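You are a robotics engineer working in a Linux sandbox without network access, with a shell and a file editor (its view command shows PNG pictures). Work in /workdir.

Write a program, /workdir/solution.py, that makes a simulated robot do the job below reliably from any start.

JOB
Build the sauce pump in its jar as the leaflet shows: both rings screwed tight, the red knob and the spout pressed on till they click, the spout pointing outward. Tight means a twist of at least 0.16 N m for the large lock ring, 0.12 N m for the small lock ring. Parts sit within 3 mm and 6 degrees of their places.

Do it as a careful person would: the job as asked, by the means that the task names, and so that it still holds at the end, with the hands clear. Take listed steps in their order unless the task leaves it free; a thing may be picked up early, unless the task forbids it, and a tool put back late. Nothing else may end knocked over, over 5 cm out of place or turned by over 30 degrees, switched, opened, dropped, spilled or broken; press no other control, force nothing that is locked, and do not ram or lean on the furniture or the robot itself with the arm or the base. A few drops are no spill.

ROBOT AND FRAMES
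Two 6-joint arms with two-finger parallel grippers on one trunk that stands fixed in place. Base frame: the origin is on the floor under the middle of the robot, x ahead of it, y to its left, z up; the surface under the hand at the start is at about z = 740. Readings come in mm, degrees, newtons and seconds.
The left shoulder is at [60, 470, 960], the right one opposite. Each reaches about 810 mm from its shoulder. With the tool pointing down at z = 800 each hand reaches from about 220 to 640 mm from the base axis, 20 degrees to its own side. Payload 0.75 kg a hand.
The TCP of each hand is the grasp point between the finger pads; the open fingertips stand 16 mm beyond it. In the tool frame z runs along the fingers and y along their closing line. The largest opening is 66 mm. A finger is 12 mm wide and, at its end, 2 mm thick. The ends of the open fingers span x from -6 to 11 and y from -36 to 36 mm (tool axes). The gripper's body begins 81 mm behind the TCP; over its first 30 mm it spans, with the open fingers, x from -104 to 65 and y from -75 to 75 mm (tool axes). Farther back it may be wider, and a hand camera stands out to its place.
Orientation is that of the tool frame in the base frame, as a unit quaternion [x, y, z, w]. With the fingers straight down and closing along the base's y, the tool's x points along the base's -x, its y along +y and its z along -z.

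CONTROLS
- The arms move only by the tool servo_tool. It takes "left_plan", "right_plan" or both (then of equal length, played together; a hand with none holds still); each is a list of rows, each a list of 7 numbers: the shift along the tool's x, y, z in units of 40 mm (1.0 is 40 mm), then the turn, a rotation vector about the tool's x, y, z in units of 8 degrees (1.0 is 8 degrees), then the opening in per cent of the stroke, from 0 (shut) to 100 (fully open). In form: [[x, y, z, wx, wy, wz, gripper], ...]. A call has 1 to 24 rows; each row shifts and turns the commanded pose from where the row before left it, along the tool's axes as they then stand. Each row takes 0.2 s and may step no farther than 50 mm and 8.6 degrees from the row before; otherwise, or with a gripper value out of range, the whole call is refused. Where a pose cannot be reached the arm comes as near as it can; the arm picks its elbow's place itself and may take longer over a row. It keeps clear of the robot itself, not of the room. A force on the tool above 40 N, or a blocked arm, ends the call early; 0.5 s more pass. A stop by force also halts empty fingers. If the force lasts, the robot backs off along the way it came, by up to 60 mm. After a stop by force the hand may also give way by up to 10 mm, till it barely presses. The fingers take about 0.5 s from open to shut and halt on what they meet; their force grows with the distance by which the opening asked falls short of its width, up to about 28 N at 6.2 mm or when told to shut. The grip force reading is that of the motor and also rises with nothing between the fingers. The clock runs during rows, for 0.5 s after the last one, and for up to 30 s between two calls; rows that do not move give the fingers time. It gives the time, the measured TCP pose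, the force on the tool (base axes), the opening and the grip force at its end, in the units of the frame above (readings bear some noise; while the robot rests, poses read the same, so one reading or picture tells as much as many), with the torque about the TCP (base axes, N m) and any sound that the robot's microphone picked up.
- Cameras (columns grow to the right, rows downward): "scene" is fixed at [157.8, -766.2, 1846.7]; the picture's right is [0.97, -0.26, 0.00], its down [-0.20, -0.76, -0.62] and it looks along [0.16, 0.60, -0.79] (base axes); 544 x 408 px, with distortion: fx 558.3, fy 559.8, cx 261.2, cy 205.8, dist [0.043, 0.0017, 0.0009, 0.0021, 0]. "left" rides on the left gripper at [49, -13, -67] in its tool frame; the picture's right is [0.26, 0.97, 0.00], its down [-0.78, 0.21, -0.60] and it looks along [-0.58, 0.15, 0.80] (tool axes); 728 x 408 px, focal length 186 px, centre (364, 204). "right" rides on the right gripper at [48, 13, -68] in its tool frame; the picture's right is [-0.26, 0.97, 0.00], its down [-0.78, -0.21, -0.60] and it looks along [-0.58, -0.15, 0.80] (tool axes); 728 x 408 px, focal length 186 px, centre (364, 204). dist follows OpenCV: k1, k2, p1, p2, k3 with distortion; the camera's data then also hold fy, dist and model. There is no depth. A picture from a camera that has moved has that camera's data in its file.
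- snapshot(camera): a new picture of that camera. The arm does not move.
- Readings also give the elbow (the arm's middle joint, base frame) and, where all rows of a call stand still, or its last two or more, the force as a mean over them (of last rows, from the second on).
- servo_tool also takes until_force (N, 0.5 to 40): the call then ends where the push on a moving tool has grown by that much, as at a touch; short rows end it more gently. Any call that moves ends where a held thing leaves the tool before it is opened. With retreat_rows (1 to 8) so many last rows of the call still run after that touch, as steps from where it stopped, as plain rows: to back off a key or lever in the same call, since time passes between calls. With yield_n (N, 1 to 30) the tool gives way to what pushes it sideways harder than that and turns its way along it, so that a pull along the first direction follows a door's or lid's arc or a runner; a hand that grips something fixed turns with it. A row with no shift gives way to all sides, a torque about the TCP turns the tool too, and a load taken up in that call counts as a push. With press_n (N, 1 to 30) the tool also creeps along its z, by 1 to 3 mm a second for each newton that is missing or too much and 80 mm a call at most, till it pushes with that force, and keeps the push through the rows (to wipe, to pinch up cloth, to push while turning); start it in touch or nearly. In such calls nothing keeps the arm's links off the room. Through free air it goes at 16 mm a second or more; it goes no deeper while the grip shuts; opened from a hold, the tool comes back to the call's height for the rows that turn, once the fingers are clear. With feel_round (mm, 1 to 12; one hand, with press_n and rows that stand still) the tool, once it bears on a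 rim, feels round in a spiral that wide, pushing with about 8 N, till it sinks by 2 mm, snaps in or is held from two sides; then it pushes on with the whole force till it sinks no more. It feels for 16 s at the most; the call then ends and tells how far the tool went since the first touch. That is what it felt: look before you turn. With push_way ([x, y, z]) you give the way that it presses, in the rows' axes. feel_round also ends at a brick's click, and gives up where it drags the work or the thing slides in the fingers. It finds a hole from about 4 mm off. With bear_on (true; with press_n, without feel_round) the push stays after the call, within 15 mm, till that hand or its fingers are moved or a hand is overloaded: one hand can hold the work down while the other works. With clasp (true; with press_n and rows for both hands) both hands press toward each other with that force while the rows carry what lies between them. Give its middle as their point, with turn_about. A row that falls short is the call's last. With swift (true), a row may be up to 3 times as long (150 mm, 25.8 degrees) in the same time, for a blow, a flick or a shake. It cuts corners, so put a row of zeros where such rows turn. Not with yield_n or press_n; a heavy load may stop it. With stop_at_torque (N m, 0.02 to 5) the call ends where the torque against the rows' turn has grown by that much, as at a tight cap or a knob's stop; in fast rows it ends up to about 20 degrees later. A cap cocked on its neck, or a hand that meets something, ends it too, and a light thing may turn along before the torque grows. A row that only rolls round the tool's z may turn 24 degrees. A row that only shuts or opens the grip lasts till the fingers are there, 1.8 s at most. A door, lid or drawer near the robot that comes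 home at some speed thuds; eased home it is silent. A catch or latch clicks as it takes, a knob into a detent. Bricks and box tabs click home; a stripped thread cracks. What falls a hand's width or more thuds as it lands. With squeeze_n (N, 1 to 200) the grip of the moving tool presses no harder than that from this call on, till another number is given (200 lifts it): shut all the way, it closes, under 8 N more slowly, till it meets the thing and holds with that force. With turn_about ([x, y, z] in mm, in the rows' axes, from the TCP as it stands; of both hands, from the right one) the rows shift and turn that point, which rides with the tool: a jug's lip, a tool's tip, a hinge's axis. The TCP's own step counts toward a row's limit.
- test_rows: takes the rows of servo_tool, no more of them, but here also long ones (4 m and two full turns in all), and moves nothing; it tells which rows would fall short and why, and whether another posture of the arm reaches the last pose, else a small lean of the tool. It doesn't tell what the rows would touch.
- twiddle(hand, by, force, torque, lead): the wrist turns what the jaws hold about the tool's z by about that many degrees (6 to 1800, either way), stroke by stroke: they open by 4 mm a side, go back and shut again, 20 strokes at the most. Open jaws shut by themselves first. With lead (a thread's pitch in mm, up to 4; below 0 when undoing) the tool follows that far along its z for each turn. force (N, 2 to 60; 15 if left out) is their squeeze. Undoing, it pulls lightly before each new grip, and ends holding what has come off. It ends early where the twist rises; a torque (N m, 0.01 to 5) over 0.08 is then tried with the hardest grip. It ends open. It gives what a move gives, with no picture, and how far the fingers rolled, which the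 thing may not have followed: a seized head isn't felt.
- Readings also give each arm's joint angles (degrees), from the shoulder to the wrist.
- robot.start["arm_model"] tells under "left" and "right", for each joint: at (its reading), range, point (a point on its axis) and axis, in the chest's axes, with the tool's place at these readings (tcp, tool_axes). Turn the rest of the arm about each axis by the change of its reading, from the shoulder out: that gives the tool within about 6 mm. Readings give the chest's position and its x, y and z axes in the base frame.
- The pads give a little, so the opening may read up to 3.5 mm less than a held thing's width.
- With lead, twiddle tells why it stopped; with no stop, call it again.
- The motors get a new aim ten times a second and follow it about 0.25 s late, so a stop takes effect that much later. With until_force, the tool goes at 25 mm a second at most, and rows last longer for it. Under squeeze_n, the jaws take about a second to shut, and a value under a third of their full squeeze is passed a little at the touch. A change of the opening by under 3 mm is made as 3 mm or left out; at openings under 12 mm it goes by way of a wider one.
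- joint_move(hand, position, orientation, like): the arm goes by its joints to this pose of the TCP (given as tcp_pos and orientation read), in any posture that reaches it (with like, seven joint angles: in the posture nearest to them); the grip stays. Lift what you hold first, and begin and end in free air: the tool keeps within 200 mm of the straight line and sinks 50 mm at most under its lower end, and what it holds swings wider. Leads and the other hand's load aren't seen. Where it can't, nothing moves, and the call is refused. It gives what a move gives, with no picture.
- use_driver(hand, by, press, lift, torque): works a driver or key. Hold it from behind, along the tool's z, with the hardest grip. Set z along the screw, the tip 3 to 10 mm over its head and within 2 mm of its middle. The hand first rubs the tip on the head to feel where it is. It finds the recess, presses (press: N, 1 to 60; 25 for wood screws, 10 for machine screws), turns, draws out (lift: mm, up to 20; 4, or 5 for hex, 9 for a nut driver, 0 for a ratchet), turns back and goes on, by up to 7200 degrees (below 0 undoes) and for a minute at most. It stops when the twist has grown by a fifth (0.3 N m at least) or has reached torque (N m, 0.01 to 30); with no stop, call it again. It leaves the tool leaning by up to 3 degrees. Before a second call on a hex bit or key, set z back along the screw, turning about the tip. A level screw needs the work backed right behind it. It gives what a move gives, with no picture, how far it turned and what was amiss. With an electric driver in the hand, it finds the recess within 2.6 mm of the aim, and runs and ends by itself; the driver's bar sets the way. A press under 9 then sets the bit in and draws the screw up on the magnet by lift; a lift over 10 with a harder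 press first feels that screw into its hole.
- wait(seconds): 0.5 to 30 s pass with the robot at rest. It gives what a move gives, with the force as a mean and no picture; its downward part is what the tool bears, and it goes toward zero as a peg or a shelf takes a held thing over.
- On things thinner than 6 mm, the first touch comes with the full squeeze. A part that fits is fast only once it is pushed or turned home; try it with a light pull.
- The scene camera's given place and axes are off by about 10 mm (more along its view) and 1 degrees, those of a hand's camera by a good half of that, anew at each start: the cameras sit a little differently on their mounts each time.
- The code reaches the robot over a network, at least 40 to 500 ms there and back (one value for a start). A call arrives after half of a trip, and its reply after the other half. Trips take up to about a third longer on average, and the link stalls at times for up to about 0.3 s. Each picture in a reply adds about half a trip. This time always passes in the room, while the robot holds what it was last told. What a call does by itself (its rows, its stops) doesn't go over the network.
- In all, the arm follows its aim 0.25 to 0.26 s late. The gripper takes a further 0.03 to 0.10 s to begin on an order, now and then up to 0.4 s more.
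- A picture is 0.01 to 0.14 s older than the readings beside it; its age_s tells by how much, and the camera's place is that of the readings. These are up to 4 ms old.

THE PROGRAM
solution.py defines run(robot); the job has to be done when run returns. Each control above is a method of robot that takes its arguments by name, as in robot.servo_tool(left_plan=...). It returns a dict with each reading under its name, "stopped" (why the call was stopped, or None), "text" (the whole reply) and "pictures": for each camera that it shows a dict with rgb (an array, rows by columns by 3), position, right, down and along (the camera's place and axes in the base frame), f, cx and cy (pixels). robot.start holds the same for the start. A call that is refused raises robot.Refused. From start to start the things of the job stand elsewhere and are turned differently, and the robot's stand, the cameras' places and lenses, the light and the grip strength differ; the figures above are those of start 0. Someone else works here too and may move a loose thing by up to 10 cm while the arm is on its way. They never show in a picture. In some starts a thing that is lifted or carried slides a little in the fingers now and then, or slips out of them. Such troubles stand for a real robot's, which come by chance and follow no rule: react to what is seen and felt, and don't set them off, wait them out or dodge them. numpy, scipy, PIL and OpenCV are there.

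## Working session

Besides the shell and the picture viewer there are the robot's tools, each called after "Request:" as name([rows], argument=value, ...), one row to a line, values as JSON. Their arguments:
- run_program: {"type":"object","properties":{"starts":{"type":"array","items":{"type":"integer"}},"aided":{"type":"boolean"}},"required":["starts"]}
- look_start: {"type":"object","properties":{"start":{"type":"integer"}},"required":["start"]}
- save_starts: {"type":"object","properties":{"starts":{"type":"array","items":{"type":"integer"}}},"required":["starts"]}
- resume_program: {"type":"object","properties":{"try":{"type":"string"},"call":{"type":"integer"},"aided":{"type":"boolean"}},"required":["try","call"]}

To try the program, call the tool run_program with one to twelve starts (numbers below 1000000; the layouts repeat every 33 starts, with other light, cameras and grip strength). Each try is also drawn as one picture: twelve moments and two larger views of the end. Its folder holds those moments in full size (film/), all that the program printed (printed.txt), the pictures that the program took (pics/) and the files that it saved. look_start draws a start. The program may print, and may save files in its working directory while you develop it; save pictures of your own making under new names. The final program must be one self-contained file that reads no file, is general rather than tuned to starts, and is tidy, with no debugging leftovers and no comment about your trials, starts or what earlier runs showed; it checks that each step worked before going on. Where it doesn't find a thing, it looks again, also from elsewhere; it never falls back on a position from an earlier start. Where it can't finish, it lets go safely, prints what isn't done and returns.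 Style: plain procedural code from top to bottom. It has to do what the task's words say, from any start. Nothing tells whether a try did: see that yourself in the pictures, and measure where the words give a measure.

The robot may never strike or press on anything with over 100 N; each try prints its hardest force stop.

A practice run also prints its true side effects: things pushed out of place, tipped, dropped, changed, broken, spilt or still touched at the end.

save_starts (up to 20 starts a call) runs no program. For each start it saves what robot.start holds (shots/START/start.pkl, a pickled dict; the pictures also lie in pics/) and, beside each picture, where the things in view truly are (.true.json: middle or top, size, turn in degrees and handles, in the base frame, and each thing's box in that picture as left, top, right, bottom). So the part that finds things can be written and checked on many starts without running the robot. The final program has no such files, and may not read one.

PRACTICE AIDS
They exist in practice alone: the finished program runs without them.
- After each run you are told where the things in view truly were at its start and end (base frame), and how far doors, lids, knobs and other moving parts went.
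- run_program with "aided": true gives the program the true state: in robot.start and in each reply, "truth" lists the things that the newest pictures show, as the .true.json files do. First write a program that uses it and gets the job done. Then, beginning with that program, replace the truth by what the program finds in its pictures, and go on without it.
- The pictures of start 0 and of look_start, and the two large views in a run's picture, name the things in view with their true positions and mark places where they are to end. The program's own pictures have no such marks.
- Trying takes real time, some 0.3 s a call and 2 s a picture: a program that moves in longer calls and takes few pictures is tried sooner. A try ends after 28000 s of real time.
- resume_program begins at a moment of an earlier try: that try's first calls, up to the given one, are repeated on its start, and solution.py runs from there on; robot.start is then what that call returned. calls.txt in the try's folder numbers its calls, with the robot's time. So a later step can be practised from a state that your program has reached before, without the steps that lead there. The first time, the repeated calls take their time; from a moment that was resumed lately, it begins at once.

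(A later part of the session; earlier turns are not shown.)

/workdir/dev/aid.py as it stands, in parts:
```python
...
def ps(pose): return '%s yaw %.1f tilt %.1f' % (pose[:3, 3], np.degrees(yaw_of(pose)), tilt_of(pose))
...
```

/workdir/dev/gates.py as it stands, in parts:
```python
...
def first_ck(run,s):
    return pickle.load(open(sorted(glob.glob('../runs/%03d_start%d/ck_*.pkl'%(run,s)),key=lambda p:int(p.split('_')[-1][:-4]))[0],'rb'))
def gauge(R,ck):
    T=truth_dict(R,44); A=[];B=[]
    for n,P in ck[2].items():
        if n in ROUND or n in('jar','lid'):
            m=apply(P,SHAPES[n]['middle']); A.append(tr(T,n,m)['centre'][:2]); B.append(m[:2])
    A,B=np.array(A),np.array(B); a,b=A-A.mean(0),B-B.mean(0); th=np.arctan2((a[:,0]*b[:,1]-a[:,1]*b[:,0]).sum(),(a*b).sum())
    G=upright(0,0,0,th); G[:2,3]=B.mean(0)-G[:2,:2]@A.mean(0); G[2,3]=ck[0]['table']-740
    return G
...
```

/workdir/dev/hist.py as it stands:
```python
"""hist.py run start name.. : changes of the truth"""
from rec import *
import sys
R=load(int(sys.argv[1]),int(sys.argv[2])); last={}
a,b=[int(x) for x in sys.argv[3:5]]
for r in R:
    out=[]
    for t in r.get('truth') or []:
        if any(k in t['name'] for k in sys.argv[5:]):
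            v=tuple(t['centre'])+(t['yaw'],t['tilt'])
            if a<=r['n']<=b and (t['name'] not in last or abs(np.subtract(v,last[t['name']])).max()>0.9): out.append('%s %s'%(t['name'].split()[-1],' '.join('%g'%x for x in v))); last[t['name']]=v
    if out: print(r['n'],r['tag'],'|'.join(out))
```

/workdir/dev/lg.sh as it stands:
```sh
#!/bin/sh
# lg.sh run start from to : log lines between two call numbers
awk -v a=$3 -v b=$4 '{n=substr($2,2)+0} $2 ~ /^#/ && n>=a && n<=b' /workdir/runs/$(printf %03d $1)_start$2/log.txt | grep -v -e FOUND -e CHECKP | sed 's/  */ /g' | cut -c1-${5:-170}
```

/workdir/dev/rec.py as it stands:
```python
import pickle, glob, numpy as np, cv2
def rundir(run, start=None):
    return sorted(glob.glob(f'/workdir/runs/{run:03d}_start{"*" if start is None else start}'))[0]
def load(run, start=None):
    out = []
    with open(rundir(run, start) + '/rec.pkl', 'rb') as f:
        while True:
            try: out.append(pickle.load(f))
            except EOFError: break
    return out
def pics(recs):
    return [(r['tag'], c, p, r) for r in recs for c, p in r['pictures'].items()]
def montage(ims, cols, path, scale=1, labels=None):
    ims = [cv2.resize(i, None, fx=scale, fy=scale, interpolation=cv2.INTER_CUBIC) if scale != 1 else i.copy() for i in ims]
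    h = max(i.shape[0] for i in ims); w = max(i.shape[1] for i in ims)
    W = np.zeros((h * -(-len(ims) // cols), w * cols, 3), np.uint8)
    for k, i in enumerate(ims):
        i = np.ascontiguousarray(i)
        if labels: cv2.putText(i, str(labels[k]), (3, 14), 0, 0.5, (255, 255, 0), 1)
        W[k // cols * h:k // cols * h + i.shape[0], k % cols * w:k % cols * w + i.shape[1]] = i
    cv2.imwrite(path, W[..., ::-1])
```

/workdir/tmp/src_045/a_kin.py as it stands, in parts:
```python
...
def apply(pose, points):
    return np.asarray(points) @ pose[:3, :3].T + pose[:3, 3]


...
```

Request:
run_program(starts=[102,112,114,115,119,121], aided=true)

```text
start 102: the program ran to its end; ended at 938 s after 686 calls; force stops 1, the hardest at 41 N; side effects: none; picture: runs/045_start102/film.png
truly, at the start (base frame, mm): pump jar middle [517.0, 24.0, 796.0], turned 75.0 degrees; pump body middle [526.0, 247.0, 806.0], turned 18.0 degrees; large valve ball middle [561.0, -177.0, 749.0], turned -23.0 degrees; small valve ball middle [281.0, 21.0, 758.0], turned -63.0 degrees; pump spring middle [610.0, 334.0, 762.0], turned -87.0 degrees; piston rod middle [422.0, 239.0, 798.0], turned 117.0 degrees; pump lid middle [316.0, 263.0, 751.0], turned -89.0 degrees; guide bush middle [340.0, 391.0, 751.0], turned 6.0 degrees; portion collar middle [363.0, -19.0, 745.0], turned -62.0 degrees; portion collar middle [291.0, 22.0, 745.0], turned 160.0 degrees; large lock ring middle [422.0, -255.0, 754.0], turned -16.0 degrees; small lock ring middle [370.0, -83.0, 747.0], turned 12.0 degrees; plunger knob middle [326.0, -274.0, 751.0], turned -38.0 degrees; pump spout middle [376.0, 80.0, 751.0], turned -98.0 degrees; drying block middle [505.0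, -170.0, 750.0], turned -90.0 degrees; wooden grip middle [430.0, 460.0, 780.0], turned 90.0 degrees
truly, at the end (base frame, mm): pump jar middle [285.0, 49.0, 796.0], turned 75.0 degrees; pump body middle [285.0, 49.0, 822.0], turned -107.0 degrees; pump lid middle [285.0, 49.0, 857.0], turned -106.0 degrees; guide bush middle [294.0, 77.0, 892.0], turned -41.0 degrees; portion collar middle [294.0, 77.0, 909.0], turned -61.0 degrees; portion collar middle [294.0, 78.0, 920.0], turned 144.0 degrees; large lock ring middle [293.0, 78.0, 882.0], turned 74.0 degrees; small lock ring middle [274.0, 14.0, 876.0], turned 72.0 degrees; plunger knob middle [294.0, 77.0, 953.0], turned -95.0 degrees; pump spout middle [266.0, -15.0, 905.0], turned -106.0 degrees; wooden grip middle [430.0, 460.0, 780.0], turned 90.0 degrees; end knob middle [340.0, 480.0, 750.0], turned 90.0 degrees; three-armed stem middle [512.0, 560.0, 812.0], turned -90.0 degrees; drying block middle [505.0, -170.0, 750.0], turned -90.0 degrees; drip tray middle [490.0, -685.0, 750.0], turned -90.0 degrees
the spout has not clicked
the knob is not in the fingers
The pump is built.

start 112: the program ran to its end; ended at 920 s after 588 calls; force stops 0; side effects: none; picture: runs/045_start112/film.png
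truly, at the start (base frame, mm): pump jar middle [472.0, -30.0, 796.0], turned -87.0 degrees; pump body middle [565.0, 306.0, 806.0], turned 8.0 degrees; large valve ball middle [593.0, -26.0, 749.0], turned 133.0 degrees; small valve ball middle [481.0, -212.0, 747.0], turned 72.0 degrees; pump spring middle [469.0, 86.0, 762.0], turned -20.0 degrees; piston rod middle [455.0, 310.0, 798.0], turned 96.0 degrees; pump lid middle [422.0, 198.0, 751.0], turned -16.0 degrees; guide bush middle [414.0, 372.0, 751.0], turned -72.0 degrees; portion collar middle [620.0, 102.0, 745.0], turned -24.0 degrees; portion collar middle [383.0, 96.0, 745.0], turned -50.0 degrees; large lock ring middle [397.0, -165.0, 754.0], turned -13.0 degrees; small lock ring middle [394.0, -315.0, 747.0], turned 53.0 degrees; plunger knob middle [287.0, 24.0, 751.0], turned 157.0 degrees; pump spout middle [544.0, -346.0, 751.0], turned 93.0 degrees; drying block middle [555.0, -220.0, 750.0], turned -90.0 degrees; wooden grip middle [480.0, 410.0, 780.0], turned 90.0 degrees
truly, at the end (base frame, mm): pump jar middle [314.0, -20.0, 796.0], turned -88.0 degrees; pump body middle [314.0, -20.0, 822.0], turned -89.0 degrees; piston rod middle [314.0, 9.0, 896.0], turned 68.0 degrees; pump lid middle [314.0, -20.0, 857.0], turned -88.0 degrees; guide bush middle [314.0, 10.0, 892.0], turned -118.0 degrees; portion collar middle [314.0, 9.0, 920.0], turned -28.0 degrees; portion collar middle [314.0, 9.0, 909.0], turned 13.0 degrees; large lock ring middle [314.0, 10.0, 882.0], turned 110.0 degrees; small lock ring middle [315.0, -56.0, 876.0], turned 104.0 degrees; plunger knob middle [314.0, 9.0, 953.0], turned -11.0 degrees; pump spout middle [316.0, -87.0, 905.0], turned -89.0 degrees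; end knob middle [390.0, 430.0, 750.0], turned 90.0 degrees; wooden grip middle [480.0, 410.0, 780.0], turned 90.0 degrees; three-armed stem middle [562.0, 510.0, 812.0], turned -90.0 degrees; drying block middle [555.0, -220.0, 750.0], turned -90.0 degrees
The pump is built.

start 114: the program ran to its end; ended at 1202 s after 706 calls; force stops 0; side effects: none; picture: runs/045_start114/film.png
truly, at the start (base frame, mm): pump jar middle [507.0, -34.0, 796.0], turned -97.0 degrees; pump body middle [599.0, 128.0, 806.0], turned -163.0 degrees; large valve ball middle [313.0, -49.0, 749.0], turned 117.0 degrees; small valve ball middle [439.0, -287.0, 747.0], turned -54.0 degrees; pump spring middle [464.0, 110.0, 762.0], turned 58.0 degrees; piston rod middle [498.0, 273.0, 798.0], turned 94.0 degrees; pump lid middle [347.0, 252.0, 751.0], turned 66.0 degrees; guide bush middle [672.0, 255.0, 751.0], turned -93.0 degrees; portion collar middle [370.0, -96.0, 745.0], turned -119.0 degrees; portion collar middle [428.0, -177.0, 745.0], turned 112.0 degrees; large lock ring middle [335.0, -228.0, 754.0], turned -162.0 degrees; small lock ring middle [618.0, -91.0, 747.0], turned -30.0 degrees; plunger knob middle [327.0, 9.0, 751.0], turned -120.0 degrees; pump spout middle [610.0, -215.0, 751.0], turned 125.0 degrees; drying block middle [555.0, -220.0, 750.0], turned -90.0 degrees; wooden grip middle [480.0, 410.0, 780.0], turned 90.0 degrees
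truly, at the end (base frame, mm): pump jar middle [329.0, 17.0, 796.0], turned -97.0 degrees; pump body middle [329.0, 16.0, 822.0], turned -99.0 degrees; piston rod middle [333.0, 47.0, 896.0], turned 70.0 degrees; pump lid middle [328.0, 16.0, 857.0], turned -97.0 degrees; guide bush middle [333.0, 46.0, 892.0], turned 112.0 degrees; large lock ring middle [333.0, 46.0, 882.0], turned 173.0 degrees; small lock ring middle [323.0, -19.0, 876.0], turned 80.0 degrees; plunger knob middle [333.0, 47.0, 953.0], turned -24.0 degrees; pump spout middle [319.0, -50.0, 905.0], turned -98.0 degrees; end knob middle [390.0, 430.0, 750.0], turned 90.0 degrees; wooden grip middle [480.0, 410.0, 780.0], turned 90.0 degrees; heat guard middle [410.0, 520.0, 747.0], turned 90.0 degrees; knurled nut middle [345.0, 650.0, 747.0], turned 90.0 degrees; three-armed stem middle [562.0, 510.0, 812.0], turned -90.0 degrees; drying block middle [555.0, -220.0, 750.0], turned -90.0 degrees
the lid is not in the fingers
the spout has not clicked
The pump is built.

start 115: the program ran to its end; ended at 878 s after 596 calls; force stops 0; side effects: none; picture: runs/045_start115/film.png
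truly, at the start (base frame, mm): pump jar middle [469.0, -87.0, 796.0], turned -87.0 degrees; pump body middle [313.0, 53.0, 806.0], turned 105.0 degrees; large valve ball middle [607.0, -191.0, 749.0], turned -150.0 degrees; small valve ball middle [563.0, -178.0, 747.0], turned -113.0 degrees; pump spring middle [357.0, 292.0, 762.0], turned 18.0 degrees; piston rod middle [425.0, 272.0, 798.0], turned 86.0 degrees; pump lid middle [414.0, 86.0, 751.0], turned -93.0 degrees; guide bush middle [384.0, 203.0, 751.0], turned 81.0 degrees; portion collar middle [363.0, -78.0, 745.0], turned -142.0 degrees; portion collar middle [634.0, -97.0, 745.0], turned 105.0 degrees; large lock ring middle [434.0, -225.0, 754.0], turned 172.0 degrees; small lock ring middle [663.0, -277.0, 747.0], turned 101.0 degrees; plunger knob middle [534.0, 100.0, 751.0], turned -57.0 degrees; pump spout middle [346.0, -322.0, 751.0], turned 179.0 degrees; drying block middle [555.0, -270.0, 750.0], turned -90.0 degrees; end knob middle [390.0, 380.0, 750.0], turned 90.0 degrees
truly, at the end (base frame, mm): pump jar middle [316.0, 13.0, 796.0], turned -86.0 degrees; pump body middle [316.0, 13.0, 822.0], turned -87.0 degrees; pump lid middle [316.0, 13.0, 857.0], turned -87.0 degrees; guide bush middle [315.0, 44.0, 892.0], turned 69.0 degrees; portion collar middle [315.0, 44.0, 909.0], turned -50.0 degrees; portion collar middle [315.0, 44.0, 920.0], turned 123.0 degrees; large lock ring middle [315.0, 43.0, 882.0], turned 164.0 degrees; small lock ring middle [318.0, -23.0, 876.0], turned 150.0 degrees; plunger knob middle [315.0, 44.0, 953.0], turned -85.0 degrees; pump spout middle [319.0, -54.0, 905.0], turned -87.0 degrees; end knob middle [390.0, 380.0, 750.0], turned 90.0 degrees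; wooden grip middle [480.0, 360.0, 780.0], turned 90.0 degrees; heat guard middle [410.0, 470.0, 747.0], turned 90.0 degrees; knurled nut middle [345.0, 600.0, 747.0], turned 90.0 degrees; three-armed stem middle [562.0, 460.0, 812.0], turned -90.0 degrees; drying block middle [555.0, -270.0, 750.0], turned -90.0 degrees
The pump is built.

start 119: the program ran to its end; ended at 865 s after 618 calls; force stops 0; side effects: none; picture: runs/045_start119/film.png
truly, at the start (base frame, mm): pump jar middle [535.0, 16.0, 796.0], turned 170.0 degrees; pump body middle [586.0, 215.0, 806.0], turned -108.0 degrees; large valve ball middle [629.0, -215.0, 749.0], turned 142.0 degrees; small valve ball middle [362.0, -179.0, 747.0], turned 36.0 degrees; pump spring middle [465.0, 120.0, 762.0], turned 10.0 degrees; piston rod middle [479.0, 168.0, 798.0], turned 97.0 degrees; pump lid middle [367.0, 260.0, 751.0], turned 93.0 degrees; guide bush middle [281.0, 74.0, 751.0], turned -82.0 degrees; portion collar middle [357.0, -124.0, 745.0], turned -162.0 degrees; portion collar middle [401.0, 104.0, 745.0], turned 43.0 degrees; large lock ring middle [636.0, -107.0, 754.0], turned 140.0 degrees; small lock ring middle [483.0, -287.0, 747.0], turned -158.0 degrees; plunger knob middle [384.0, -249.0, 751.0], turned 151.0 degrees; pump spout middle [329.0, -34.0, 751.0], turned 93.0 degrees; drying block middle [555.0, -220.0, 750.0], turned -90.0 degrees; wooden grip middle [480.0, 410.0, 780.0], turned 90.0 degrees
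truly, at the end (base frame, mm): pump jar middle [343.0, 46.0, 796.0], turned 171.0 degrees; pump body middle [344.0, 46.0, 822.0], turned 171.0 degrees; piston rod middle [373.0, 42.0, 896.0], turned 75.0 degrees; pump lid middle [344.0, 46.0, 857.0], turned 171.0 degrees; portion collar middle [373.0, 42.0, 909.0], turned 143.0 degrees; portion collar middle [373.0, 42.0, 920.0], turned 32.0 degrees; large lock ring middle [373.0, 42.0, 882.0], turned 148.0 degrees; small lock ring middle [308.0, 52.0, 876.0], turned -151.0 degrees; plunger knob middle [373.0, 42.0, 953.0], turned 107.0 degrees; pump spout middle [278.0, 56.0, 905.0], turned 172.0 degrees; end knob middle [390.0, 430.0, 750.0], turned 90.0 degrees; wooden grip middle [480.0, 410.0, 780.0], turned 90.0 degrees; heat guard middle [410.0, 520.0, 747.0], turned 90.0 degrees; three-armed stem middle [562.0, 510.0, 812.0], turned -90.0 degrees; knurled nut middle [345.0, 650.0, 747.0], turned 90.0 degrees; drying block middle [555.0, -220.0, 750.0], turned -90.0 degrees
The pump is built.

start 121: the program ran to its end; ended at 910 s after 635 calls; force stops 0; side effects: none; picture: runs/045_start121/film.png
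truly, at the start (base frame, mm): pump jar middle [513.0, -92.0, 796.0], turned -5.0 degrees; pump body middle [519.0, 50.0, 806.0], turned -170.0 degrees; large valve ball middle [394.0, -334.0, 749.0], turned 60.0 degrees; small valve ball middle [390.0, -131.0, 747.0], turned -14.0 degrees; pump spring middle [387.0, -24.0, 762.0], turned 114.0 degrees; piston rod middle [504.0, 131.0, 798.0], turned 77.0 degrees; pump lid middle [399.0, 111.0, 751.0], turned -92.0 degrees; guide bush middle [341.0, -163.0, 751.0], turned -55.0 degrees; portion collar middle [313.0, -267.0, 745.0], turned -161.0 degrees; portion collar middle [261.0, 228.0, 745.0], turned 137.0 degrees; large lock ring middle [289.0, -61.0, 754.0], turned -76.0 degrees; small lock ring middle [572.0, -279.0, 747.0], turned 72.0 degrees; plunger knob middle [406.0, -246.0, 751.0], turned 39.0 degrees; pump spout middle [570.0, -410.0, 751.0], turned 42.0 degrees; drying block middle [505.0, -270.0, 750.0], turned -90.0 degrees; wooden grip middle [430.0, 360.0, 780.0], turned 90.0 degrees
truly, at the end (base frame, mm): pump jar middle [289.0, -38.0, 796.0], turned -6.0 degrees; pump body middle [288.0, -39.0, 822.0], turned 173.0 degrees; small valve ball middle [252.0, -34.0, 848.0], turned -20.0 degrees; piston rod middle [317.0, -42.0, 896.0], turned 39.0 degrees; pump lid middle [288.0, -38.0, 857.0], turned 173.0 degrees; guide bush middle [317.0, -43.0, 892.0], turned 179.0 degrees; portion collar middle [317.0, -43.0, 909.0], turned -151.0 degrees; portion collar middle [317.0, -42.0, 920.0], turned -48.0 degrees; large lock ring middle [318.0, -42.0, 882.0], turned -51.0 degrees; small lock ring middle [252.0, -34.0, 876.0], turned 80.0 degrees; plunger knob middle [317.0, -42.0, 953.0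], turned 49.0 degrees; pump spout middle [222.0, -31.0, 905.0], turned 174.0 degrees; end knob middle [340.0, 380.0, 750.0], turned 90.0 degrees; wooden grip middle [430.0, 360.0, 780.0], turned 90.0 degrees; heat guard middle [360.0, 470.0, 747.0], turned 90.0 degrees; three-armed stem middle [512.0, 460.0, 812.0], turned -90.0 degrees
The pump is built.
```

```bash
cd /workdir; for s in 102 114; do grep -n "TROUBLE\|>>" runs/045_start$s/log.txt | cut -c1-150; done; awk '/PRESS spout/{f=1} /PICK knob/{f=0} f' runs/045_start102/log.txt | sed 's/  */ /g' | cut -c1-150 | grep -v " pump \["
```

```text
173: 295.9 #200    >> servo_tool None ['heard: thud']
372: 574.5 #411    >> servo_tool stopped in row 10 (left hand): the torque grew by the amount asked; the commanded pose is now the measured one ['stop
408: 616.2 #443    >> servo_tool stopped in row 4 (right hand): it sank and bears again, or is held from two sides; the commanded pose is now the meas
448: 693.8 #494    >> servo_tool stopped in row 10 (left hand): the torque grew by the amount asked; the commanded pose is now the measured one ['stop
563: 832.4 #605    >> servo_tool stopped in row 2 (right hand): the force on the tool passed its limit at 41 N (the readings are from after the stop);
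564: 833.4 #606    >> servo_tool None ['stops so far: 1, the hardest at 41 N']
565: 834.3 #607    >> servo_tool None ['stops so far: 1, the hardest at 41 N']
566: 835.5 #608    >> servo_tool None ['stops so far: 1, the hardest at 41 N']
567: 837.5 #609    >> joint_move None ['stops so far: 1, the hardest at 41 N']
568: 838.2 #611    >> servo_tool None ['stops so far: 1, the hardest at 41 N']
576: 839.3 #612 TROUBLE the spout has not clicked
578: 839.3 #613    >> servo_tool None ['stops so far: 1, the hardest at 41 N']
579: 843.2 #614    >> servo_tool None ['stops so far: 1, the hardest at 41 N']
583: 848.3 #616    >> servo_tool None ['stops so far: 1, the hardest at 41 N']
584: 849.7 #617    >> servo_tool None ['stops so far: 1, the hardest at 41 N']
585: 850.9 #618    >> servo_tool None ['stops so far: 1, the hardest at 41 N']
586: 852.0 #619    >> servo_tool None ['stops so far: 1, the hardest at 41 N']
588: 853.0 #620    >> servo_tool None ['stops so far: 1, the hardest at 41 N']
591: 854.0 #622    >> servo_tool None ['stops so far: 1, the hardest at 41 N']
592: 855.5 #623    >> servo_tool None ['stops so far: 1, the hardest at 41 N']
594: 856.5 #624    >> servo_tool None ['stops so far: 1, the hardest at 41 N']
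596: 857.4 #625    >> servo_tool None ['stops so far: 1, the hardest at 41 N']
598: 858.4 #626    >> servo_tool None ['stops so far: 1, the hardest at 41 N']
600: 859.4 #627    >> servo_tool None ['heard: snap', 'stops so far: 1, the hardest at 41 N']
602: 860.3 #628    >> servo_tool None ['stops so far: 1, the hardest at 41 N']
603: 861.3 #629    >> servo_tool None ['stops so far: 1, the hardest at 41 N']
604: 862.5 #630    >> servo_tool None ['stops so far: 1, the hardest at 41 N']
605: 864.5 #632    >> servo_tool None ['stops so far: 1, the hardest at 41 N']
615: 865.8 #634    >> servo_tool None ['stops so far: 1, the hardest at 41 N']
616: 872.1 #635    >> servo_tool None ['stops so far: 1, the hardest at 41 N']
620: 876.7 #637    >> servo_tool None ['stops so far: 1, the hardest at 41 N']
624: 877.9 #639    >> servo_tool None ['stops so far: 1, the hardest at 41 N']
625: 879.0 #640    >> servo_tool None ['stops so far: 1, the hardest at 41 N']
626: 880.1 #641    >> servo_tool None ['stops so far: 1, the hardest at 41 N']
628: 881.1 #642    >> servo_tool None ['stops so far: 1, the hardest at 41 N']
630: 882.0 #643    >> servo_tool None ['stops so far: 1, the hardest at 41 N']
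631: 883.4 #643 TROUBLE the knob is not in the fingers
632: 883.4 #644    >> servo_tool stopped in row 1 (right hand): the held thing left the tool; the commanded pose is now the measured one ['stops so fa
633: 884.3 #645    >> servo_tool None ['stops so far: 1, the hardest at 41 N']
634: 885.5 #646    >> servo_tool None ['stops so far: 1, the hardest at 41 N']
635: 887.4 #647    >> joint_move None ['stops so far: 1, the hardest at 41 N']
637: 888.2 #648    >> servo_tool None ['stops so far: 1, the hardest at 41 N']
638: 891.6 #650    >> servo_tool None ['stops so far: 1, the hardest at 41 N']
639: 893.9 #652    >> servo_tool None ['stops so far: 1, the hardest at 41 N']
640: 897.4 #654    >> servo_tool None ['stops so far: 1, the hardest at 41 N']
644: 899.6 #656    >> servo_tool None ['stops so far: 1, the hardest at 41 N']
648: 904.6 #658    >> servo_tool None ['stops so far: 1, the hardest at 41 N']
652: 905.7 #660    >> servo_tool None ['stops so far: 1, the hardest at 41 N']
653: 906.8 #661    >> servo_tool None ['stops so far: 1, the hardest at 41 N']
654: 908.0 #662    >> servo_tool None ['stops so far: 1, the hardest at 41 N']
656: 909.0 #663    >> servo_tool None ['stops so far: 1, the hardest at 41 N']
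658: 910.4 #664    >> servo_tool None ['stops so far: 1, the hardest at 41 N']
660: 911.8 #666    >> servo_tool None ['stops so far: 1, the hardest at 41 N']
664: 917.5 #668    >> servo_tool None ['stops so far: 1, the hardest at 41 N']
668: 919.1 #670    >> servo_tool None ['stops so far: 1, the hardest at 41 N']
669: 920.4 #671    >> servo_tool None ['stops so far: 1, the hardest at 41 N']
670: 921.4 #672    >> servo_tool None ['stops so far: 1, the hardest at 41 N']
671: 922.4 #673    >> servo_tool None ['stops so far: 1, the hardest at 41 N']
674: 923.3 #674    >> servo_tool None ['stops so far: 1, the hardest at 41 N']
676: 924.5 #675    >> servo_tool None ['stops so far: 1, the hardest at 41 N']
679: 925.5 #676    >> servo_tool None ['stops so far: 1, the hardest at 41 N']
681: 926.5 #677    >> servo_tool None ['stops so far: 1, the hardest at 41 N']
683: 927.4 #678    >> servo_tool None ['heard: snap', 'stops so far: 1, the hardest at 41 N']
685: 928.6 #679    >> servo_tool None ['stops so far: 1, the hardest at 41 N']
686: 929.5 #680    >> servo_tool None ['stops so far: 1, the hardest at 41 N']
687: 930.7 #681    >> servo_tool None ['stops so far: 1, the hardest at 41 N']
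688: 932.3 #683    >> servo_tool None ['stops so far: 1, the hardest at 41 N']
697: 933.3 #685    >> servo_tool None ['stops so far: 1, the hardest at 41 N']
698: 934.6 #686    >> servo_tool None ['stops so far: 1, the hardest at 41 N']
157: 341.3 #183    >> servo_tool None ['heard: thud']
277: 525.5 #301    >> servo_tool stopped in row 4 (left hand): the held thing left the tool; the commanded pose is now the measured one ['stopped in r
278: 527.7 #301 TROUBLE the lid is not in the fingers
394: 760.8 #437    >> servo_tool stopped in row 10 (left hand): the torque grew by the amount asked; the commanded pose is now the measured one ['stop
463: 901.7 #514    >> servo_tool stopped in row 2 (right hand): the torque grew by the amount asked; the commanded pose is now the measured one ['stop
606:1121.5 #651 TROUBLE the spout has not clicked
618:1140.9 #667    >> servo_tool None ['heard: snap']
651:1188.5 #698    >> servo_tool None ['heard: snap']
 812.5 #588 PRESS spout right 3.2458792228813946 [287.08 17. 908.84] yaw -135.5 tilt 180.0
 817.5 #590 refit spout [284.68 17.42 871. ] yaw -135.4 tilt 0.5 moved [-0.25 -0.69 0.42] share 0.57 n 106
 823.1 #595 settled 1 [ 0.04 -0.21 -0.47]
 824.0 #596 width 21.4 33.4
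 824.0 #597 in hand spout [-0.05 0.11 0.41] [ 0.04 0.16 -0.3 ] share 0.45 n 105
 827.5 #599 pushed 6 None 116.72548982339185 [-0.6 -0.3 14.6]
 828.5 #600 pushed 12 None 116.70451175070275 [ 1. -0.3 20. ]
 829.5 #601 pushed 16 None 116.54421671414093 [-1. -4.1 20.6]
 830.5 #602 pushed 20 None 112.80904252414223 [-1.2 -6.4 20.9]
 831.4 #603 pushed 23 None 109.94689674054075 [ 0.1 -1.9 28.3]
 832.4 #604 pushed 26 None 109.86583015166013 [ 0.2 -0.5 38.1]
 832.4 #605 >> servo_tool stopped in row 2 (right hand): the force on the tool passed its limit at 41 N (the readings are from after the stop); the co
 833.4 #606 >> servo_tool None ['stops so far: 1, the hardest at 41 N']
 834.3 #607 >> servo_tool None ['stops so far: 1, the hardest at 41 N']
 835.5 #608 >> servo_tool None ['stops so far: 1, the hardest at 41 N']
 837.5 #609 >> joint_move None ['stops so far: 1, the hardest at 41 N']
 838.2 #611 >> servo_tool None ['stops so far: 1, the hardest at 41 N']
 839.3 #612 refit spout [285.12 17.63 872.33] yaw -106.1 tilt 0.5 moved [-0.51 -0.26 1.96] share 0.47 n 192
 839.3 #612 SEAT spout 2.0 tilt 0.5 share 0.47 yaw -0.3
 839.3 #612 truth spout [266.0, -15.0, 906.0] yaw -106.0 tilt 0
 839.3 #612 truth jar [285.0, 49.0, 796.0] yaw 75.0 tilt 0
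 839.3 #612 truth body [285.0, 49.0, 822.0] yaw -107.0 tilt 0
 839.3 #612 TROUBLE the spout has not clicked
 839.3 #612 PRESS spout left 2.720695826110803 [284.67 15.14 910.33] yaw 73.9 tilt 180.0
 839.3 #613 >> servo_tool None ['stops so far: 1, the hardest at 41 N']
 843.2 #614 >> servo_tool None ['stops so far: 1, the hardest at 41 N']
 848.3 #615 refit spout [284.54 17.08 873.71] yaw -105.9 tilt 0.4 moved [ 0.01 0.29 -0.09] share 0.49 n 125
 848.3 #616 >> servo_tool None ['stops so far: 1, the hardest at 41 N']
 849.7 #617 >> servo_tool None ['stops so far: 1, the hardest at 41 N']
 850.9 #618 >> servo_tool None ['stops so far: 1, the hardest at 41 N']
 852.0 #619 >> servo_tool None ['stops so far: 1, the hardest at 41 N']
 853.0 #619 settled 0 [ 0.19 0.64 -0.18]
 853.0 #620 >> servo_tool None ['stops so far: 1, the hardest at 41 N']
 854.0 #620 width 21.4 32.9
 854.0 #621 in hand spout [ 0.14 -0.04 -0.18] [-0.39 -0.82 0.23] share 0.36 n 164
 854.0 #622 >> servo_tool None ['stops so far: 1, the hardest at 41 N']
 855.5 #623 >> servo_tool None ['stops so far: 1, the hardest at 41 N']
 856.5 #623 pushed 6 None 117.47488823262654 [ 0.8 -1.4 12.3]
 856.5 #624 >> servo_tool None ['stops so far: 1, the hardest at 41 N']
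 857.4 #624 pushed 12 None 117.37489327668516 [-0.9 2.6 17.5]
 857.4 #625 >> servo_tool None ['stops so far: 1, the hardest at 41 N']
 858.4 #625 pushed 16 None 117.39381621078019 [-0.3 0.2 22. ]
 858.4 #626 >> servo_tool None ['stops so far: 1, the hardest at 41 N']
 859.4 #626 pushed 20 None 115.4563947085486 [-1.6 2.3 21. ]
 859.4 #627 >> servo_tool None ['heard: snap', 'stops so far: 1, the hardest at 41 N']
 860.3 #627 pushed 23 snap 112.45086280506746 [ 0.8 -0.1 24.1]
 860.3 #628 >> servo_tool None ['stops so far: 1, the hardest at 41 N']
 861.3 #629 >> servo_tool None ['stops so far: 1, the hardest at 41 N']
 862.5 #630 >> servo_tool None ['stops so far: 1, the hardest at 41 N']
 864.5 #632 >> servo_tool None ['stops so far: 1, the hardest at 41 N']
 865.8 #633 refit spout [284.23 16.89 871.04] yaw -105.7 tilt 0.2 moved [ 0.01 -0.16 -1.28] share 0.45 n 194
 865.8 #633 SEAT spout -1.3 tilt 0.2 share 0.45 yaw -0.4
 865.8 #633 truth spout [266.0, -15.0, 905.0] yaw -106.0 tilt 0
 865.8 #633 truth jar [285.0, 49.0, 796.0] yaw 75.0 tilt 0
 865.8 #633 truth body [285.0, 49.0, 822.0] yaw -107.0 tilt 0
 865.8 #633 CHECKPOINT spout
```

```bash
cd /workdir; awk '/PRESS spout/{f=1} /PICK knob/{f=0} f' runs/045_start114/log.txt | sed 's/  */ /g' | cut -c1-150 | grep -v " pump \["; for d in runs/04[345]_*; do echo $d $(grep -h "pushed" $d/log.txt | awk '{printf "%s:%s:%.1f:%s ", $4, substr($5,1,4), $(NF-3)+0==0?$(NF-4):$(NF-3), $NF}'); done | cut -c1-420
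```

```text
1089.4 #629 PRESS spout right 3.1294564020049758 [325.63 -21.19 911.51] yaw -144.1 tilt 180.0
1095.2 #631 refit spout [322.59 -21.52 873.82] yaw -144.6 tilt 0.4 moved [0.12 0.48 0.09] share 0.41 n 103
1101.3 #635 settled 0 [0.31 0.37 0.25]
1102.6 #636 width 21.4 32.8
1102.6 #637 in hand spout [ 0.05 -0.07 0.74] [-0.09 -0.51 -0.14] share 0.34 n 109
1107.3 #639 pushed 6 None 116.50087027816642 [ 2.5 4.2 13.9]
1108.6 #640 pushed 12 None 116.40100998008734 [-0.6 -1. 15.9]
1109.8 #641 pushed 16 None 116.10119170160078 [ 0.3 3. 21.8]
1111.1 #642 pushed 20 None 114.7171341292152 [ 2.3 4.5 23.6]
1112.3 #643 pushed 23 None 112.00064081967287 [ 1.6 4.3 24. ]
1113.5 #644 pushed 26 None 111.03491266527931 [-1.9 -3.2 29.9]
1114.8 #645 pushed 29 None 110.9348803691662 [-0.2 -0.4 39.3]
1121.5 #651 refit spout [322.88 -21.42 874.73] yaw -99.3 tilt 0.4 moved [0.06 0.48 1.95] share 0.36 n 206
1121.5 #651 SEAT spout 1.9 tilt 0.4 share 0.36 yaw -1.0
1121.5 #651 truth spout [318.0, -50.0, 906.0] yaw -99.0 tilt 0
1121.5 #651 truth jar [329.0, 17.0, 796.0] yaw -97.0 tilt 0
1121.5 #651 truth body [329.0, 16.0, 822.0] yaw -99.0 tilt 0
1121.5 #651 TROUBLE the spout has not clicked
1121.5 #651 PRESS spout right 2.6374552242702256 [322.74 -19.32 912.73] yaw -99.3 tilt 180.0
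1123.5 #653 refit spout [323.35 -21.59 875.36] yaw -99.8 tilt 1.0 moved [0.42 0.29 0.3 ] share 0.40 n 108
1132.2 #659 settled 2 [ 0.21 -0.54 0.92]
1133.4 #660 width 21.4 33.4
1133.4 #661 in hand spout [0.19 0.07 0.14] [-0.26 -0.16 0.1 ] share 0.34 n 112
1137.0 #663 pushed 6 None 118.03485220424261 [ 1. 1.7 11.2]
1138.4 #664 pushed 12 None 118.05183631223701 [ 0.3 2.8 17.9]
1139.6 #665 pushed 16 None 117.85187945021471 [ 0.1 1.8 19.7]
1140.9 #666 pushed 20 None 116.86866642300959 [-0.6 -1.1 21.2]
1140.9 #667 >> servo_tool None ['heard: snap']
1142.1 #667 pushed 23 snap 112.16924410492118 [ 0.6 -0.3 23.1]
1148.7 #673 refit spout [323.16 -21.26 873.13] yaw -97.9 tilt 0.3 moved [0.14 0.44 1.07] share 0.33 n 195
1148.7 #673 SEAT spout 1.1 tilt 0.3 share 0.33 yaw -0.8
1148.7 #673 truth spout [319.0, -50.0, 905.0] yaw -98.0 tilt 0
1148.7 #673 truth jar [329.0, 17.0, 796.0] yaw -97.0 tilt 0
1148.7 #673 truth body [329.0, 16.0, 822.0] yaw -99.0 tilt 0
1148.7 #673 CHECKPOINT spout
runs/043_start105 6:None:117.4:9.8] 12:None:116.9:16.6] 16:None:116.7:21.1] 20:snap:115.6:] 6:None:186.3:] 12:None:185.9:15.9] 16:snap:2.1:]
runs/043_start107 6:None:119.5:14.5] 12:None:119.4:18.8] 16:None:118.4:24.3] 20:None:118.4:28.3] 23:None:118.3:31.7] 26:None:118.2:35.2] 29:None:118.2:39.8] 6:None:117.7:11.5] 12:None:117.6:16.8] 16:None:117.6:20.7] 20:None:117.5:23.3] 23:None:0.2:] 26:None:113.7:27.2] 29:None:0.9:] 6:None:118.2:9.6] 12:None:118.1:19.5] 16:None:118.0:23.3] 20:None:117.6:26.6] 23:None:116.1:25.6] 26:None:114.1:25.5] 29:None:113.9:38.1
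runs/043_start110 6:None:115.7:6.3] 12:None:115.5:14.7] 16:None:115.5:20.2] 20:None:115.5:21.6] 23:snap:114.2:22.6] 6:None:185.6:4.8] 12:None:184.8:13.4] 16:snap:183.5:15.3]
runs/043_start111 6:None:118.7:10.2] 12:None:2.4:] 16:None:118.3:20.9] 20:None:118.1:22.2] 23:snap:115.7:26.2] 6:None:187.8:4.5] 12:None:186.8:] 16:snap:186.1:20.4]
runs/043_start117 6:None:118.1:10.8] 12:None:117.9:19.7] 16:None:117.8:23.7] 20:snap:116.4:25.4] 6:None:188.0:8.9] 12:None:187.0:15.6] 16:snap:186.2:20.4]
runs/043_start120 6:None:117.3:8.7] 12:None:117.2:16.8] 16:None:117.2:19.1] 20:snap:115.9:26.2] 6:None:188.3:7.3] 12:None:187.6:15.6] 16:snap:186.8:15.5]
runs/044_start108
runs/044_start109 6:None:118.1:9.3] 12:None:117.9:15.9] 16:None:117.8:20.6] 20:None:0.3:] 23:snap:112.0:23.4] 6:None:187.2:4.4] 12:None:186.6:17.2] 16:snap:185.7:18.2]
runs/044_start113 6:None:0.8:] 12:None:118.3:17.7] 16:None:118.2:20.7] 20:snap:116.8:22.2] 6:None:200.0:9.9] 12:None:200.0:14.5] 16:None:199.9:17.3] 20:None:0.1:] 23:None:188.3:24.1] 26:None:186.5:28.4] 29:None:181.1:25.6] 6:None:186.3:9.2] 12:None:186.0:18.8] 16:snap:184.7:19.4]
runs/044_start116 6:None:117.1:12.8] 12:None:116.7:18.5] 16:None:116.7:20.5] 20:None:116.2:23.3] 23:snap:112.9:] 6:None:190.0:6.4] 12:None:189.6:14.2] 16:snap:188.8:19.8]
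runs/044_start118 6:None:118.6:7.2] 12:None:118.4:17.9] 16:None:118.2:19.9] 20:None:118.2:21.7] 23:snap:115.4:22.7] 6:None:189.1:3.8] 12:None:188.5:16.6] 16:snap:187.2:19.6]
runs/045_start102 6:None:116.7:14.6] 12:None:1.0:] 16:None:116.5:20.6] 20:None:112.8:20.9] 23:None:109.9:28.3] 26:None:109.9:38.1] 6:None:117.5:12.3] 12:None:117.4:17.5] 16:None:117.4:] 20:None:115.5:] 23:snap:112.5:24.1] 6:None:187.2:8.6] 12:None:187.1:14.4] 16:snap:186.1:15.6]
runs/045_start112 6:None:117.4:12.7] 12:None:1.3:] 16:None:117.1:21.9] 20:None:115.5:21.9] 23:snap:112.2:21.3] 6:None:187.9:8.1] 12:None:187.4:15.8] 16:snap:186.3:18.8]
runs/045_start114 6:None:116.5:13.9] 12:None:116.4:15.9] 16:None:116.1:21.8] 20:None:114.7:23.6] 23:None:1.6:] 26:None:111.0:29.9] 29:None:110.9:39.3] 6:None:118.0:11.2] 12:None:118.1:17.9] 16:None:117.9:19.7] 20:None:116.9:21.2] 23:snap:112.2:23.1] 6:None:189.4:] 12:None:188.8:15.5] 16:snap:188.0:17.9]
runs/045_start115 6:None:117.6:12.2] 12:None:117.6:18.3] 16:None:117.5:19.1] 20:snap:115.0:20.5] 6:None:187.0:12.8] 12:snap:187.0:16.1]
runs/045_start119 6:None:117.5:14.7] 12:None:0.6:] 16:None:117.3:20.7] 20:snap:116.0:] 6:None:186.8:5.3] 12:None:186.0:14.4] 16:snap:184.8:18.2]
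runs/045_start121 6:None:116.9:10.2] 12:None:116.7:16.1] 16:None:116.7:19.8] 20:None:115.4:22.2] 23:snap:112.4:23.1] 6:None:188.1:4.2] 12:None:187.4:14.2] 16:None:187.2:18.8] 20:snap:186.2:23.8]
```

```bash
cd /workdir; dev/lg.sh 45 102 633 668 150 | grep -v "stops so far: 1, the hardest at 41 N'\]$\| pump \["; cd dev; python3 hist.py 45 102 633 668 knob; cd ..; dev/lg.sh 45 114 290 325 150
```

```text
 865.8 #633 refit spout [284.23 16.89 871.04] yaw -105.7 tilt 0.2 moved [ 0.01 -0.16 -1.28] share 0.45 n 194
 865.8 #633 SEAT spout -1.3 tilt 0.2 share 0.45 yaw -0.4
 865.8 #633 truth spout [266.0, -15.0, 905.0] yaw -106.0 tilt 0
 865.8 #633 truth jar [285.0, 49.0, 796.0] yaw 75.0 tilt 0
 865.8 #633 truth body [285.0, 49.0, 822.0] yaw -107.0 tilt 0
 865.8 #633 PICK knob right cost 7.2 [ 339.68 -274.48 761.02] yaw -75.0 tilt 156.0 [0. 0. 0.]
 876.7 #636 refit knob [ 338.17 -272.44 740.99] yaw -0.0 tilt 0.0 moved [-0.82 -0.52 0.33] share 0.77 n 111
 876.7 #636 sighted knob share 0.77 colour 0.94
 876.7 #636 truth knob [326.0, -274.0, 751.0] yaw -38.0 tilt 0
 877.9 #638 refit knob [ 338.21 -272.36 741.1 ] yaw 0.0 tilt 0.0 moved [0.04 0.08 0.11] share 0.76 n 117
 877.9 #638 sighted knob share 0.76 colour 0.92
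 877.9 #638 truth knob [326.0, -274.0, 751.0] yaw -38.0 tilt 0
 881.1 #641 settled 0 [0.41 0.1 0.46]
 882.0 #642 width 37.5 33.5
 883.4 #643 TROUBLE the knob is not in the fingers
 883.4 #644 >> servo_tool stopped in row 1 (right hand): the held thing left the tool; the commanded pose is now the measured one ['stops so far: 1, t
 888.2 #647 SEARCH knob [ 337.98 -270.65 778.2 ]
 899.6 #655 found 0.5933281717289026 [ 330.79 -270.67 740.98] yaw 0.1 tilt 0.7
 899.6 #655 truth knob [318.0, -273.0, 751.0] yaw -36.0 tilt 0
 899.6 #655 PICK knob right cost 7.3 [ 331.99 -272.98 760.68] yaw -59.9 tilt 156.0 [0. 0. 0.]
 904.6 #657 refit knob [ 330.64 -270.79 740.82] yaw 0.1 tilt 0.0 moved [-0.03 -0.1 0.5 ] share 0.78 n 109
 904.6 #657 sighted knob share 0.78 colour 0.95
 904.6 #657 truth knob [318.0, -273.0, 751.0] yaw -36.0 tilt 0
 905.7 #659 refit knob [ 330.57 -270.6 741.13] yaw 0.1 tilt 0.0 moved [-0.06 0.2 0.31] share 0.75 n 117
 905.7 #659 sighted knob share 0.75 colour 0.92
 905.7 #659 truth knob [318.0, -273.0, 751.0] yaw -36.0 tilt 0
 909.0 #662 settled 0 [-0.94 -0.54 -0.26]
 910.4 #663 width 38.6 32.6
 911.8 #665 in hand knob [0.31 0.01 0.28] [ 0.09 -1. -0.01] share 0.52 n 109
 917.5 #667 in hand knob [-0.11 -0.02 0.18] [ 0.01 -0.14 -0. ] share 0.63 n 110
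633 press spout knob 326 -274 751 -38 0
634 pick knob knob 340 480 750 90 0
643 pick knob knob 326 -272 755 -42 6
644 pick knob knob 318 -273 751 -36 0
663 pick knob knob 317 -274 751 -35 0
664 pick knob knob 318 -274 778 -35 0
666 put knob knob 301 92 993 -96 2
668 put knob knob 294 76 977 -96 2
 514.5 #292 refit lid [389.67 209.56 741.59] yaw -104.7 tilt 0.0 moved [0.99 1.15 0.57] share 0.48 n 227
 514.5 #292 sighted lid share 0.48 colour 0.99
 514.5 #292 truth lid [390.0, 211.0, 751.0] yaw -104.0 tilt 0
 514.5 #292 PICK lid left cost 14.9 [394.94 229.59 769.57] yaw 75.3 tilt 139.0 [0. 0. 0.]
 517.7 #294 refit lid [389.81 211.16 741.2 ] yaw -104.6 tilt 0.0 moved [-1.58 -0.27 -0.39] share 0.60 n 218
 517.7 #294 sighted lid share 0.60 colour 0.92
 517.7 #294 truth lid [390.0, 211.0, 751.0] yaw -104.0 tilt 0
 519.5 #296 refit lid [390.09 210.79 741.54] yaw -104.7 tilt 0.0 moved [0.28 0.37 0.34] share 0.56 n 228
 519.5 #296 sighted lid share 0.56 colour 0.97
 519.5 #296 truth lid [390.0, 211.0, 751.0] yaw -104.0 tilt 0
 523.8 #299 settled 0 [ 0.18 -0.04 -0.01]
 525.5 #300 width 49.3 33.3
 525.5 #301 >> servo_tool stopped in row 4 (left hand): the held thing left the tool; the commanded pose is now the measured one ['stopped in row 4 (l
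 527.7 #301 TROUBLE the lid is not in the fingers
 533.5 #305 SEARCH lid [389.83 211.07 778.56]
 546.9 #313 found 0.6231831504482159 [389.9 212.12 741.12] yaw -103.9 tilt 0.1
 546.9 #313 truth lid [390.0, 214.0, 751.0] yaw -104.0 tilt 0
 546.9 #313 PICK lid left cost 14.9 [394.87 232.24 768.99] yaw 76.1 tilt 139.0 [0. 0. 0.]
 553.9 #315 refit lid [390.15 213.68 741.01] yaw -103.9 tilt 0.0 moved [-1.56 -0.11 -0. ] share 0.62 n 219
 553.9 #315 sighted lid share 0.62 colour 0.93
 553.9 #315 truth lid [390.0, 214.0, 751.0] yaw -104.0 tilt 0
 555.8 #317 refit lid [390.24 213.43 741.49] yaw -104.0 tilt 0.0 moved [0.22 0.14 0.49] share 0.56 n 226
 555.8 #317 sighted lid share 0.56 colour 0.95
 555.8 #317 truth lid [390.0, 214.0, 751.0] yaw -104.0 tilt 0
 562.5 #322 settled 2 [ 0.31 -0.32 -0.06]
 564.3 #323 width 49.6 33.5
 566.0 #325 in hand lid [-0.24 -0.25 -0.29] [-0.48 0.22 0.21] share 0.62 n 227
```

```bash
cd /workdir/dev; python3 gates.py 45; grep -h "felt\|worked" ../runs/045*/log.txt | cut -c1-80; python3 - <<'EOF'
from gates import *
for s in (102,112,114,115,119,121):
    R=load(45,s); ck=first_ck(45,s); G=gauge(R,ck); v,m=ck[0]['calibration']
    print(s,ps(G),apply(G,[450,0,740])-[450,0,740],(abs(m)<0.003).sum(),np.degrees(v[:6]),v[12:15],np.degrees(v[15:21]),v[27:30], R[0]['chest position'])
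EOF
```

```text
102 table 740.3; 112 table 741.4; 114 table 741.0; 115 table 740.9; 119 table 741.1; 121 table 741.2; 
large ball    part [ 1.2 -0.   2. ] [0.9 1.5 1.8] pump [ 0.6  0.4 -1.6] [1.1 0.8 1.1] rel [ 0.6 -0.4  3.6] [1.2 1.5 1. ]
small ball    part [1.5 0.5 2.7] [0.6 0.7 3.9] pump [ 1.3 -0.2 -1.9] [0.7 0.6 1.1] rel [0.1 0.7 4.6] [0.6 0.4 3.2]
spring        part [ 1.1  0.3 -1.5] [0.6 1.1 0.8] pump [ 0.4  0.2 -1.9] [0.5 0.4 0.7] rel [0.6 0.  0.4] [0.6 0.8 1.2]
rod           part [ 0.8  0.  -1.3] [0.6 0.7 0.6] pump [ 0.3  0.2 -1.3] [0.8 0.4 0.5] rel [ 0.5 -0.2  0. ] [0.2 0.6 0.8]
lid           part [-0.7  0.3 -0.2] [0.8 0.4 0.6] pump [-0.3  0.4 -0.6] [1.3 0.4 0.6] rel [-0.3 -0.1  0.4] [0.8 0.4 0.7]
bush          part [ 0.9 -0.1  0.1] [0.6 0.5 0.7] pump [ 0.4  0.1 -0.4] [0.8 0.6 0.6] rel [ 0.4 -0.2  0.5] [0.6 0.4 0.7]
large ring    part [ 0.1 -0.3 -0.3] [1.3 1.  1.2] pump [ 0.2  0.2 -0.5] [1.4 0.9 1.3] rel [-0.1 -0.5  0.2] [0.7 0.6 1.1]
small ring    part [ 0.7  0.3 -1.3] [0.9 0.6 1. ] pump [ 0.6  0.1 -0.2] [0.8 0.6 0.9] rel [ 0.   0.2 -1.1] [1.  0.6 0.3]
first collar  part [ 0.6  0.  -0.5] [1.2 0.6 1.2] pump [ 0.2 -0.1 -0. ] [0.9 0.6 0.8] rel [ 0.4  0.1 -0.5] [1.5 0.3 0.8]
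second collar part [ 0.1 -0.1 -0.1] [1.1 0.8 1.5] pump [ 0.6  0.1 -0.2] [0.7 0.4 1. ] rel [-0.4 -0.2  0.2] [1.6 0.6 1.2]
knob          part [ 0.2  0.3 -0.2] [0.5 0.9 1. ] pump [ 0.1  0.3 -0.3] [0.5 0.7 1.1] rel [ 0.1 -0.   0.1] [0.5 0.9 0.9]
 440.4 #316    worked 89.4 [ 2.  -6.9  2.6]
 621.8 #443    felt 116.5 [0.2 1.5 2.5]
 432.5 #267    worked 90.0 [-0.7  3.7  4.3]
 832.6 #526    felt 117.2 [0.1 0.4 2.1]
 603.1 #346    worked 91.4 [-3.5  4.1  6.4]
 463.3 #300    worked 90.4 [-3.8  2.7  6.8]
 410.8 #287    worked 90.0 [ 0.9 -0.2  7.3]
 460.6 #314    worked 91.3 [-0.7  0.3  9.5]
102 [10.76  0.06  0.32] yaw 0.5 tilt 0.0 [10.74  3.73  0.32] 2677 [ 0.16 -0.02  0.02  1.1  -1.82  0.89] [-0.07 -0.04 -0.06] [-0.68 -0.08 -0.01  3.35 -3.95  1.41] [0.07 0.04 0.06] [0.0, -0.0, 959.9]
112 [2.85 0.76 1.36] yaw -0.4 tilt 0.0 [ 2.84 -2.11  1.36] 2199 [-0.02 -0.01  0.02 -1.03 -1.82  0.02] [-0.17  0.2  -0.  ] [-1.19 -0.01 -0.09  2.8   0.28  2.08] [ 0.17 -0.2   0.  ] [0.0, 0.0, 959.9]
114 [-0.67 -1.85  1.01] yaw -0.0 tilt 0.0 [-0.67 -2.07  1.01] 2315 [-0.22  0.06 -0.06 -0.5  -0.49 -2.63] [ 0.04  0.01 -0.08] [ 0.49  0.01  0.1  -2.11 -0.06  2.08] [-0.04 -0.01  0.08] [-0.1, 0.0, 959.9]
115 [ 0.84 -0.22  0.91] yaw 0.3 tilt 0.0 [0.83 1.81 0.91] 3068 [ 0.29 -0.01  0.01 -0.26  0.27 -1.33] [-0.09  0.08 -0.15] [-0.91 -0.05 -0.07  3.23 -0.46  0.68] [ 0.09 -0.08  0.15] [-0.0, 0.0, 960.0]
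119 [-1.73 -0.57  1.15] yaw 0.3 tilt 0.0 [-1.73  1.42  1.15] 3118 [-0.02  0.04 -0.08  0.53  1.22 -0.11] [ 0.08  0.05 -0.13] [ 0.61  0.02 -0.04 -1.   -0.3  -2.81] [-0.08 -0.05  0.13] [0.1, -0.0, 959.9]
121 [ 2.45 -1.69  1.16] yaw 0.6 tilt 0.0 [2.42 3.3  1.16] 2021 [ 0.41 -0.01 -0.03  0.17  0.84  2.22] [ 0.25 -0.07  0.04] [ 1.37 -0.03  0.02 -2.44 -2.23 -0.58] [-0.25  0.07 -0.04] [-0.1, 0.0, 959.9]
```

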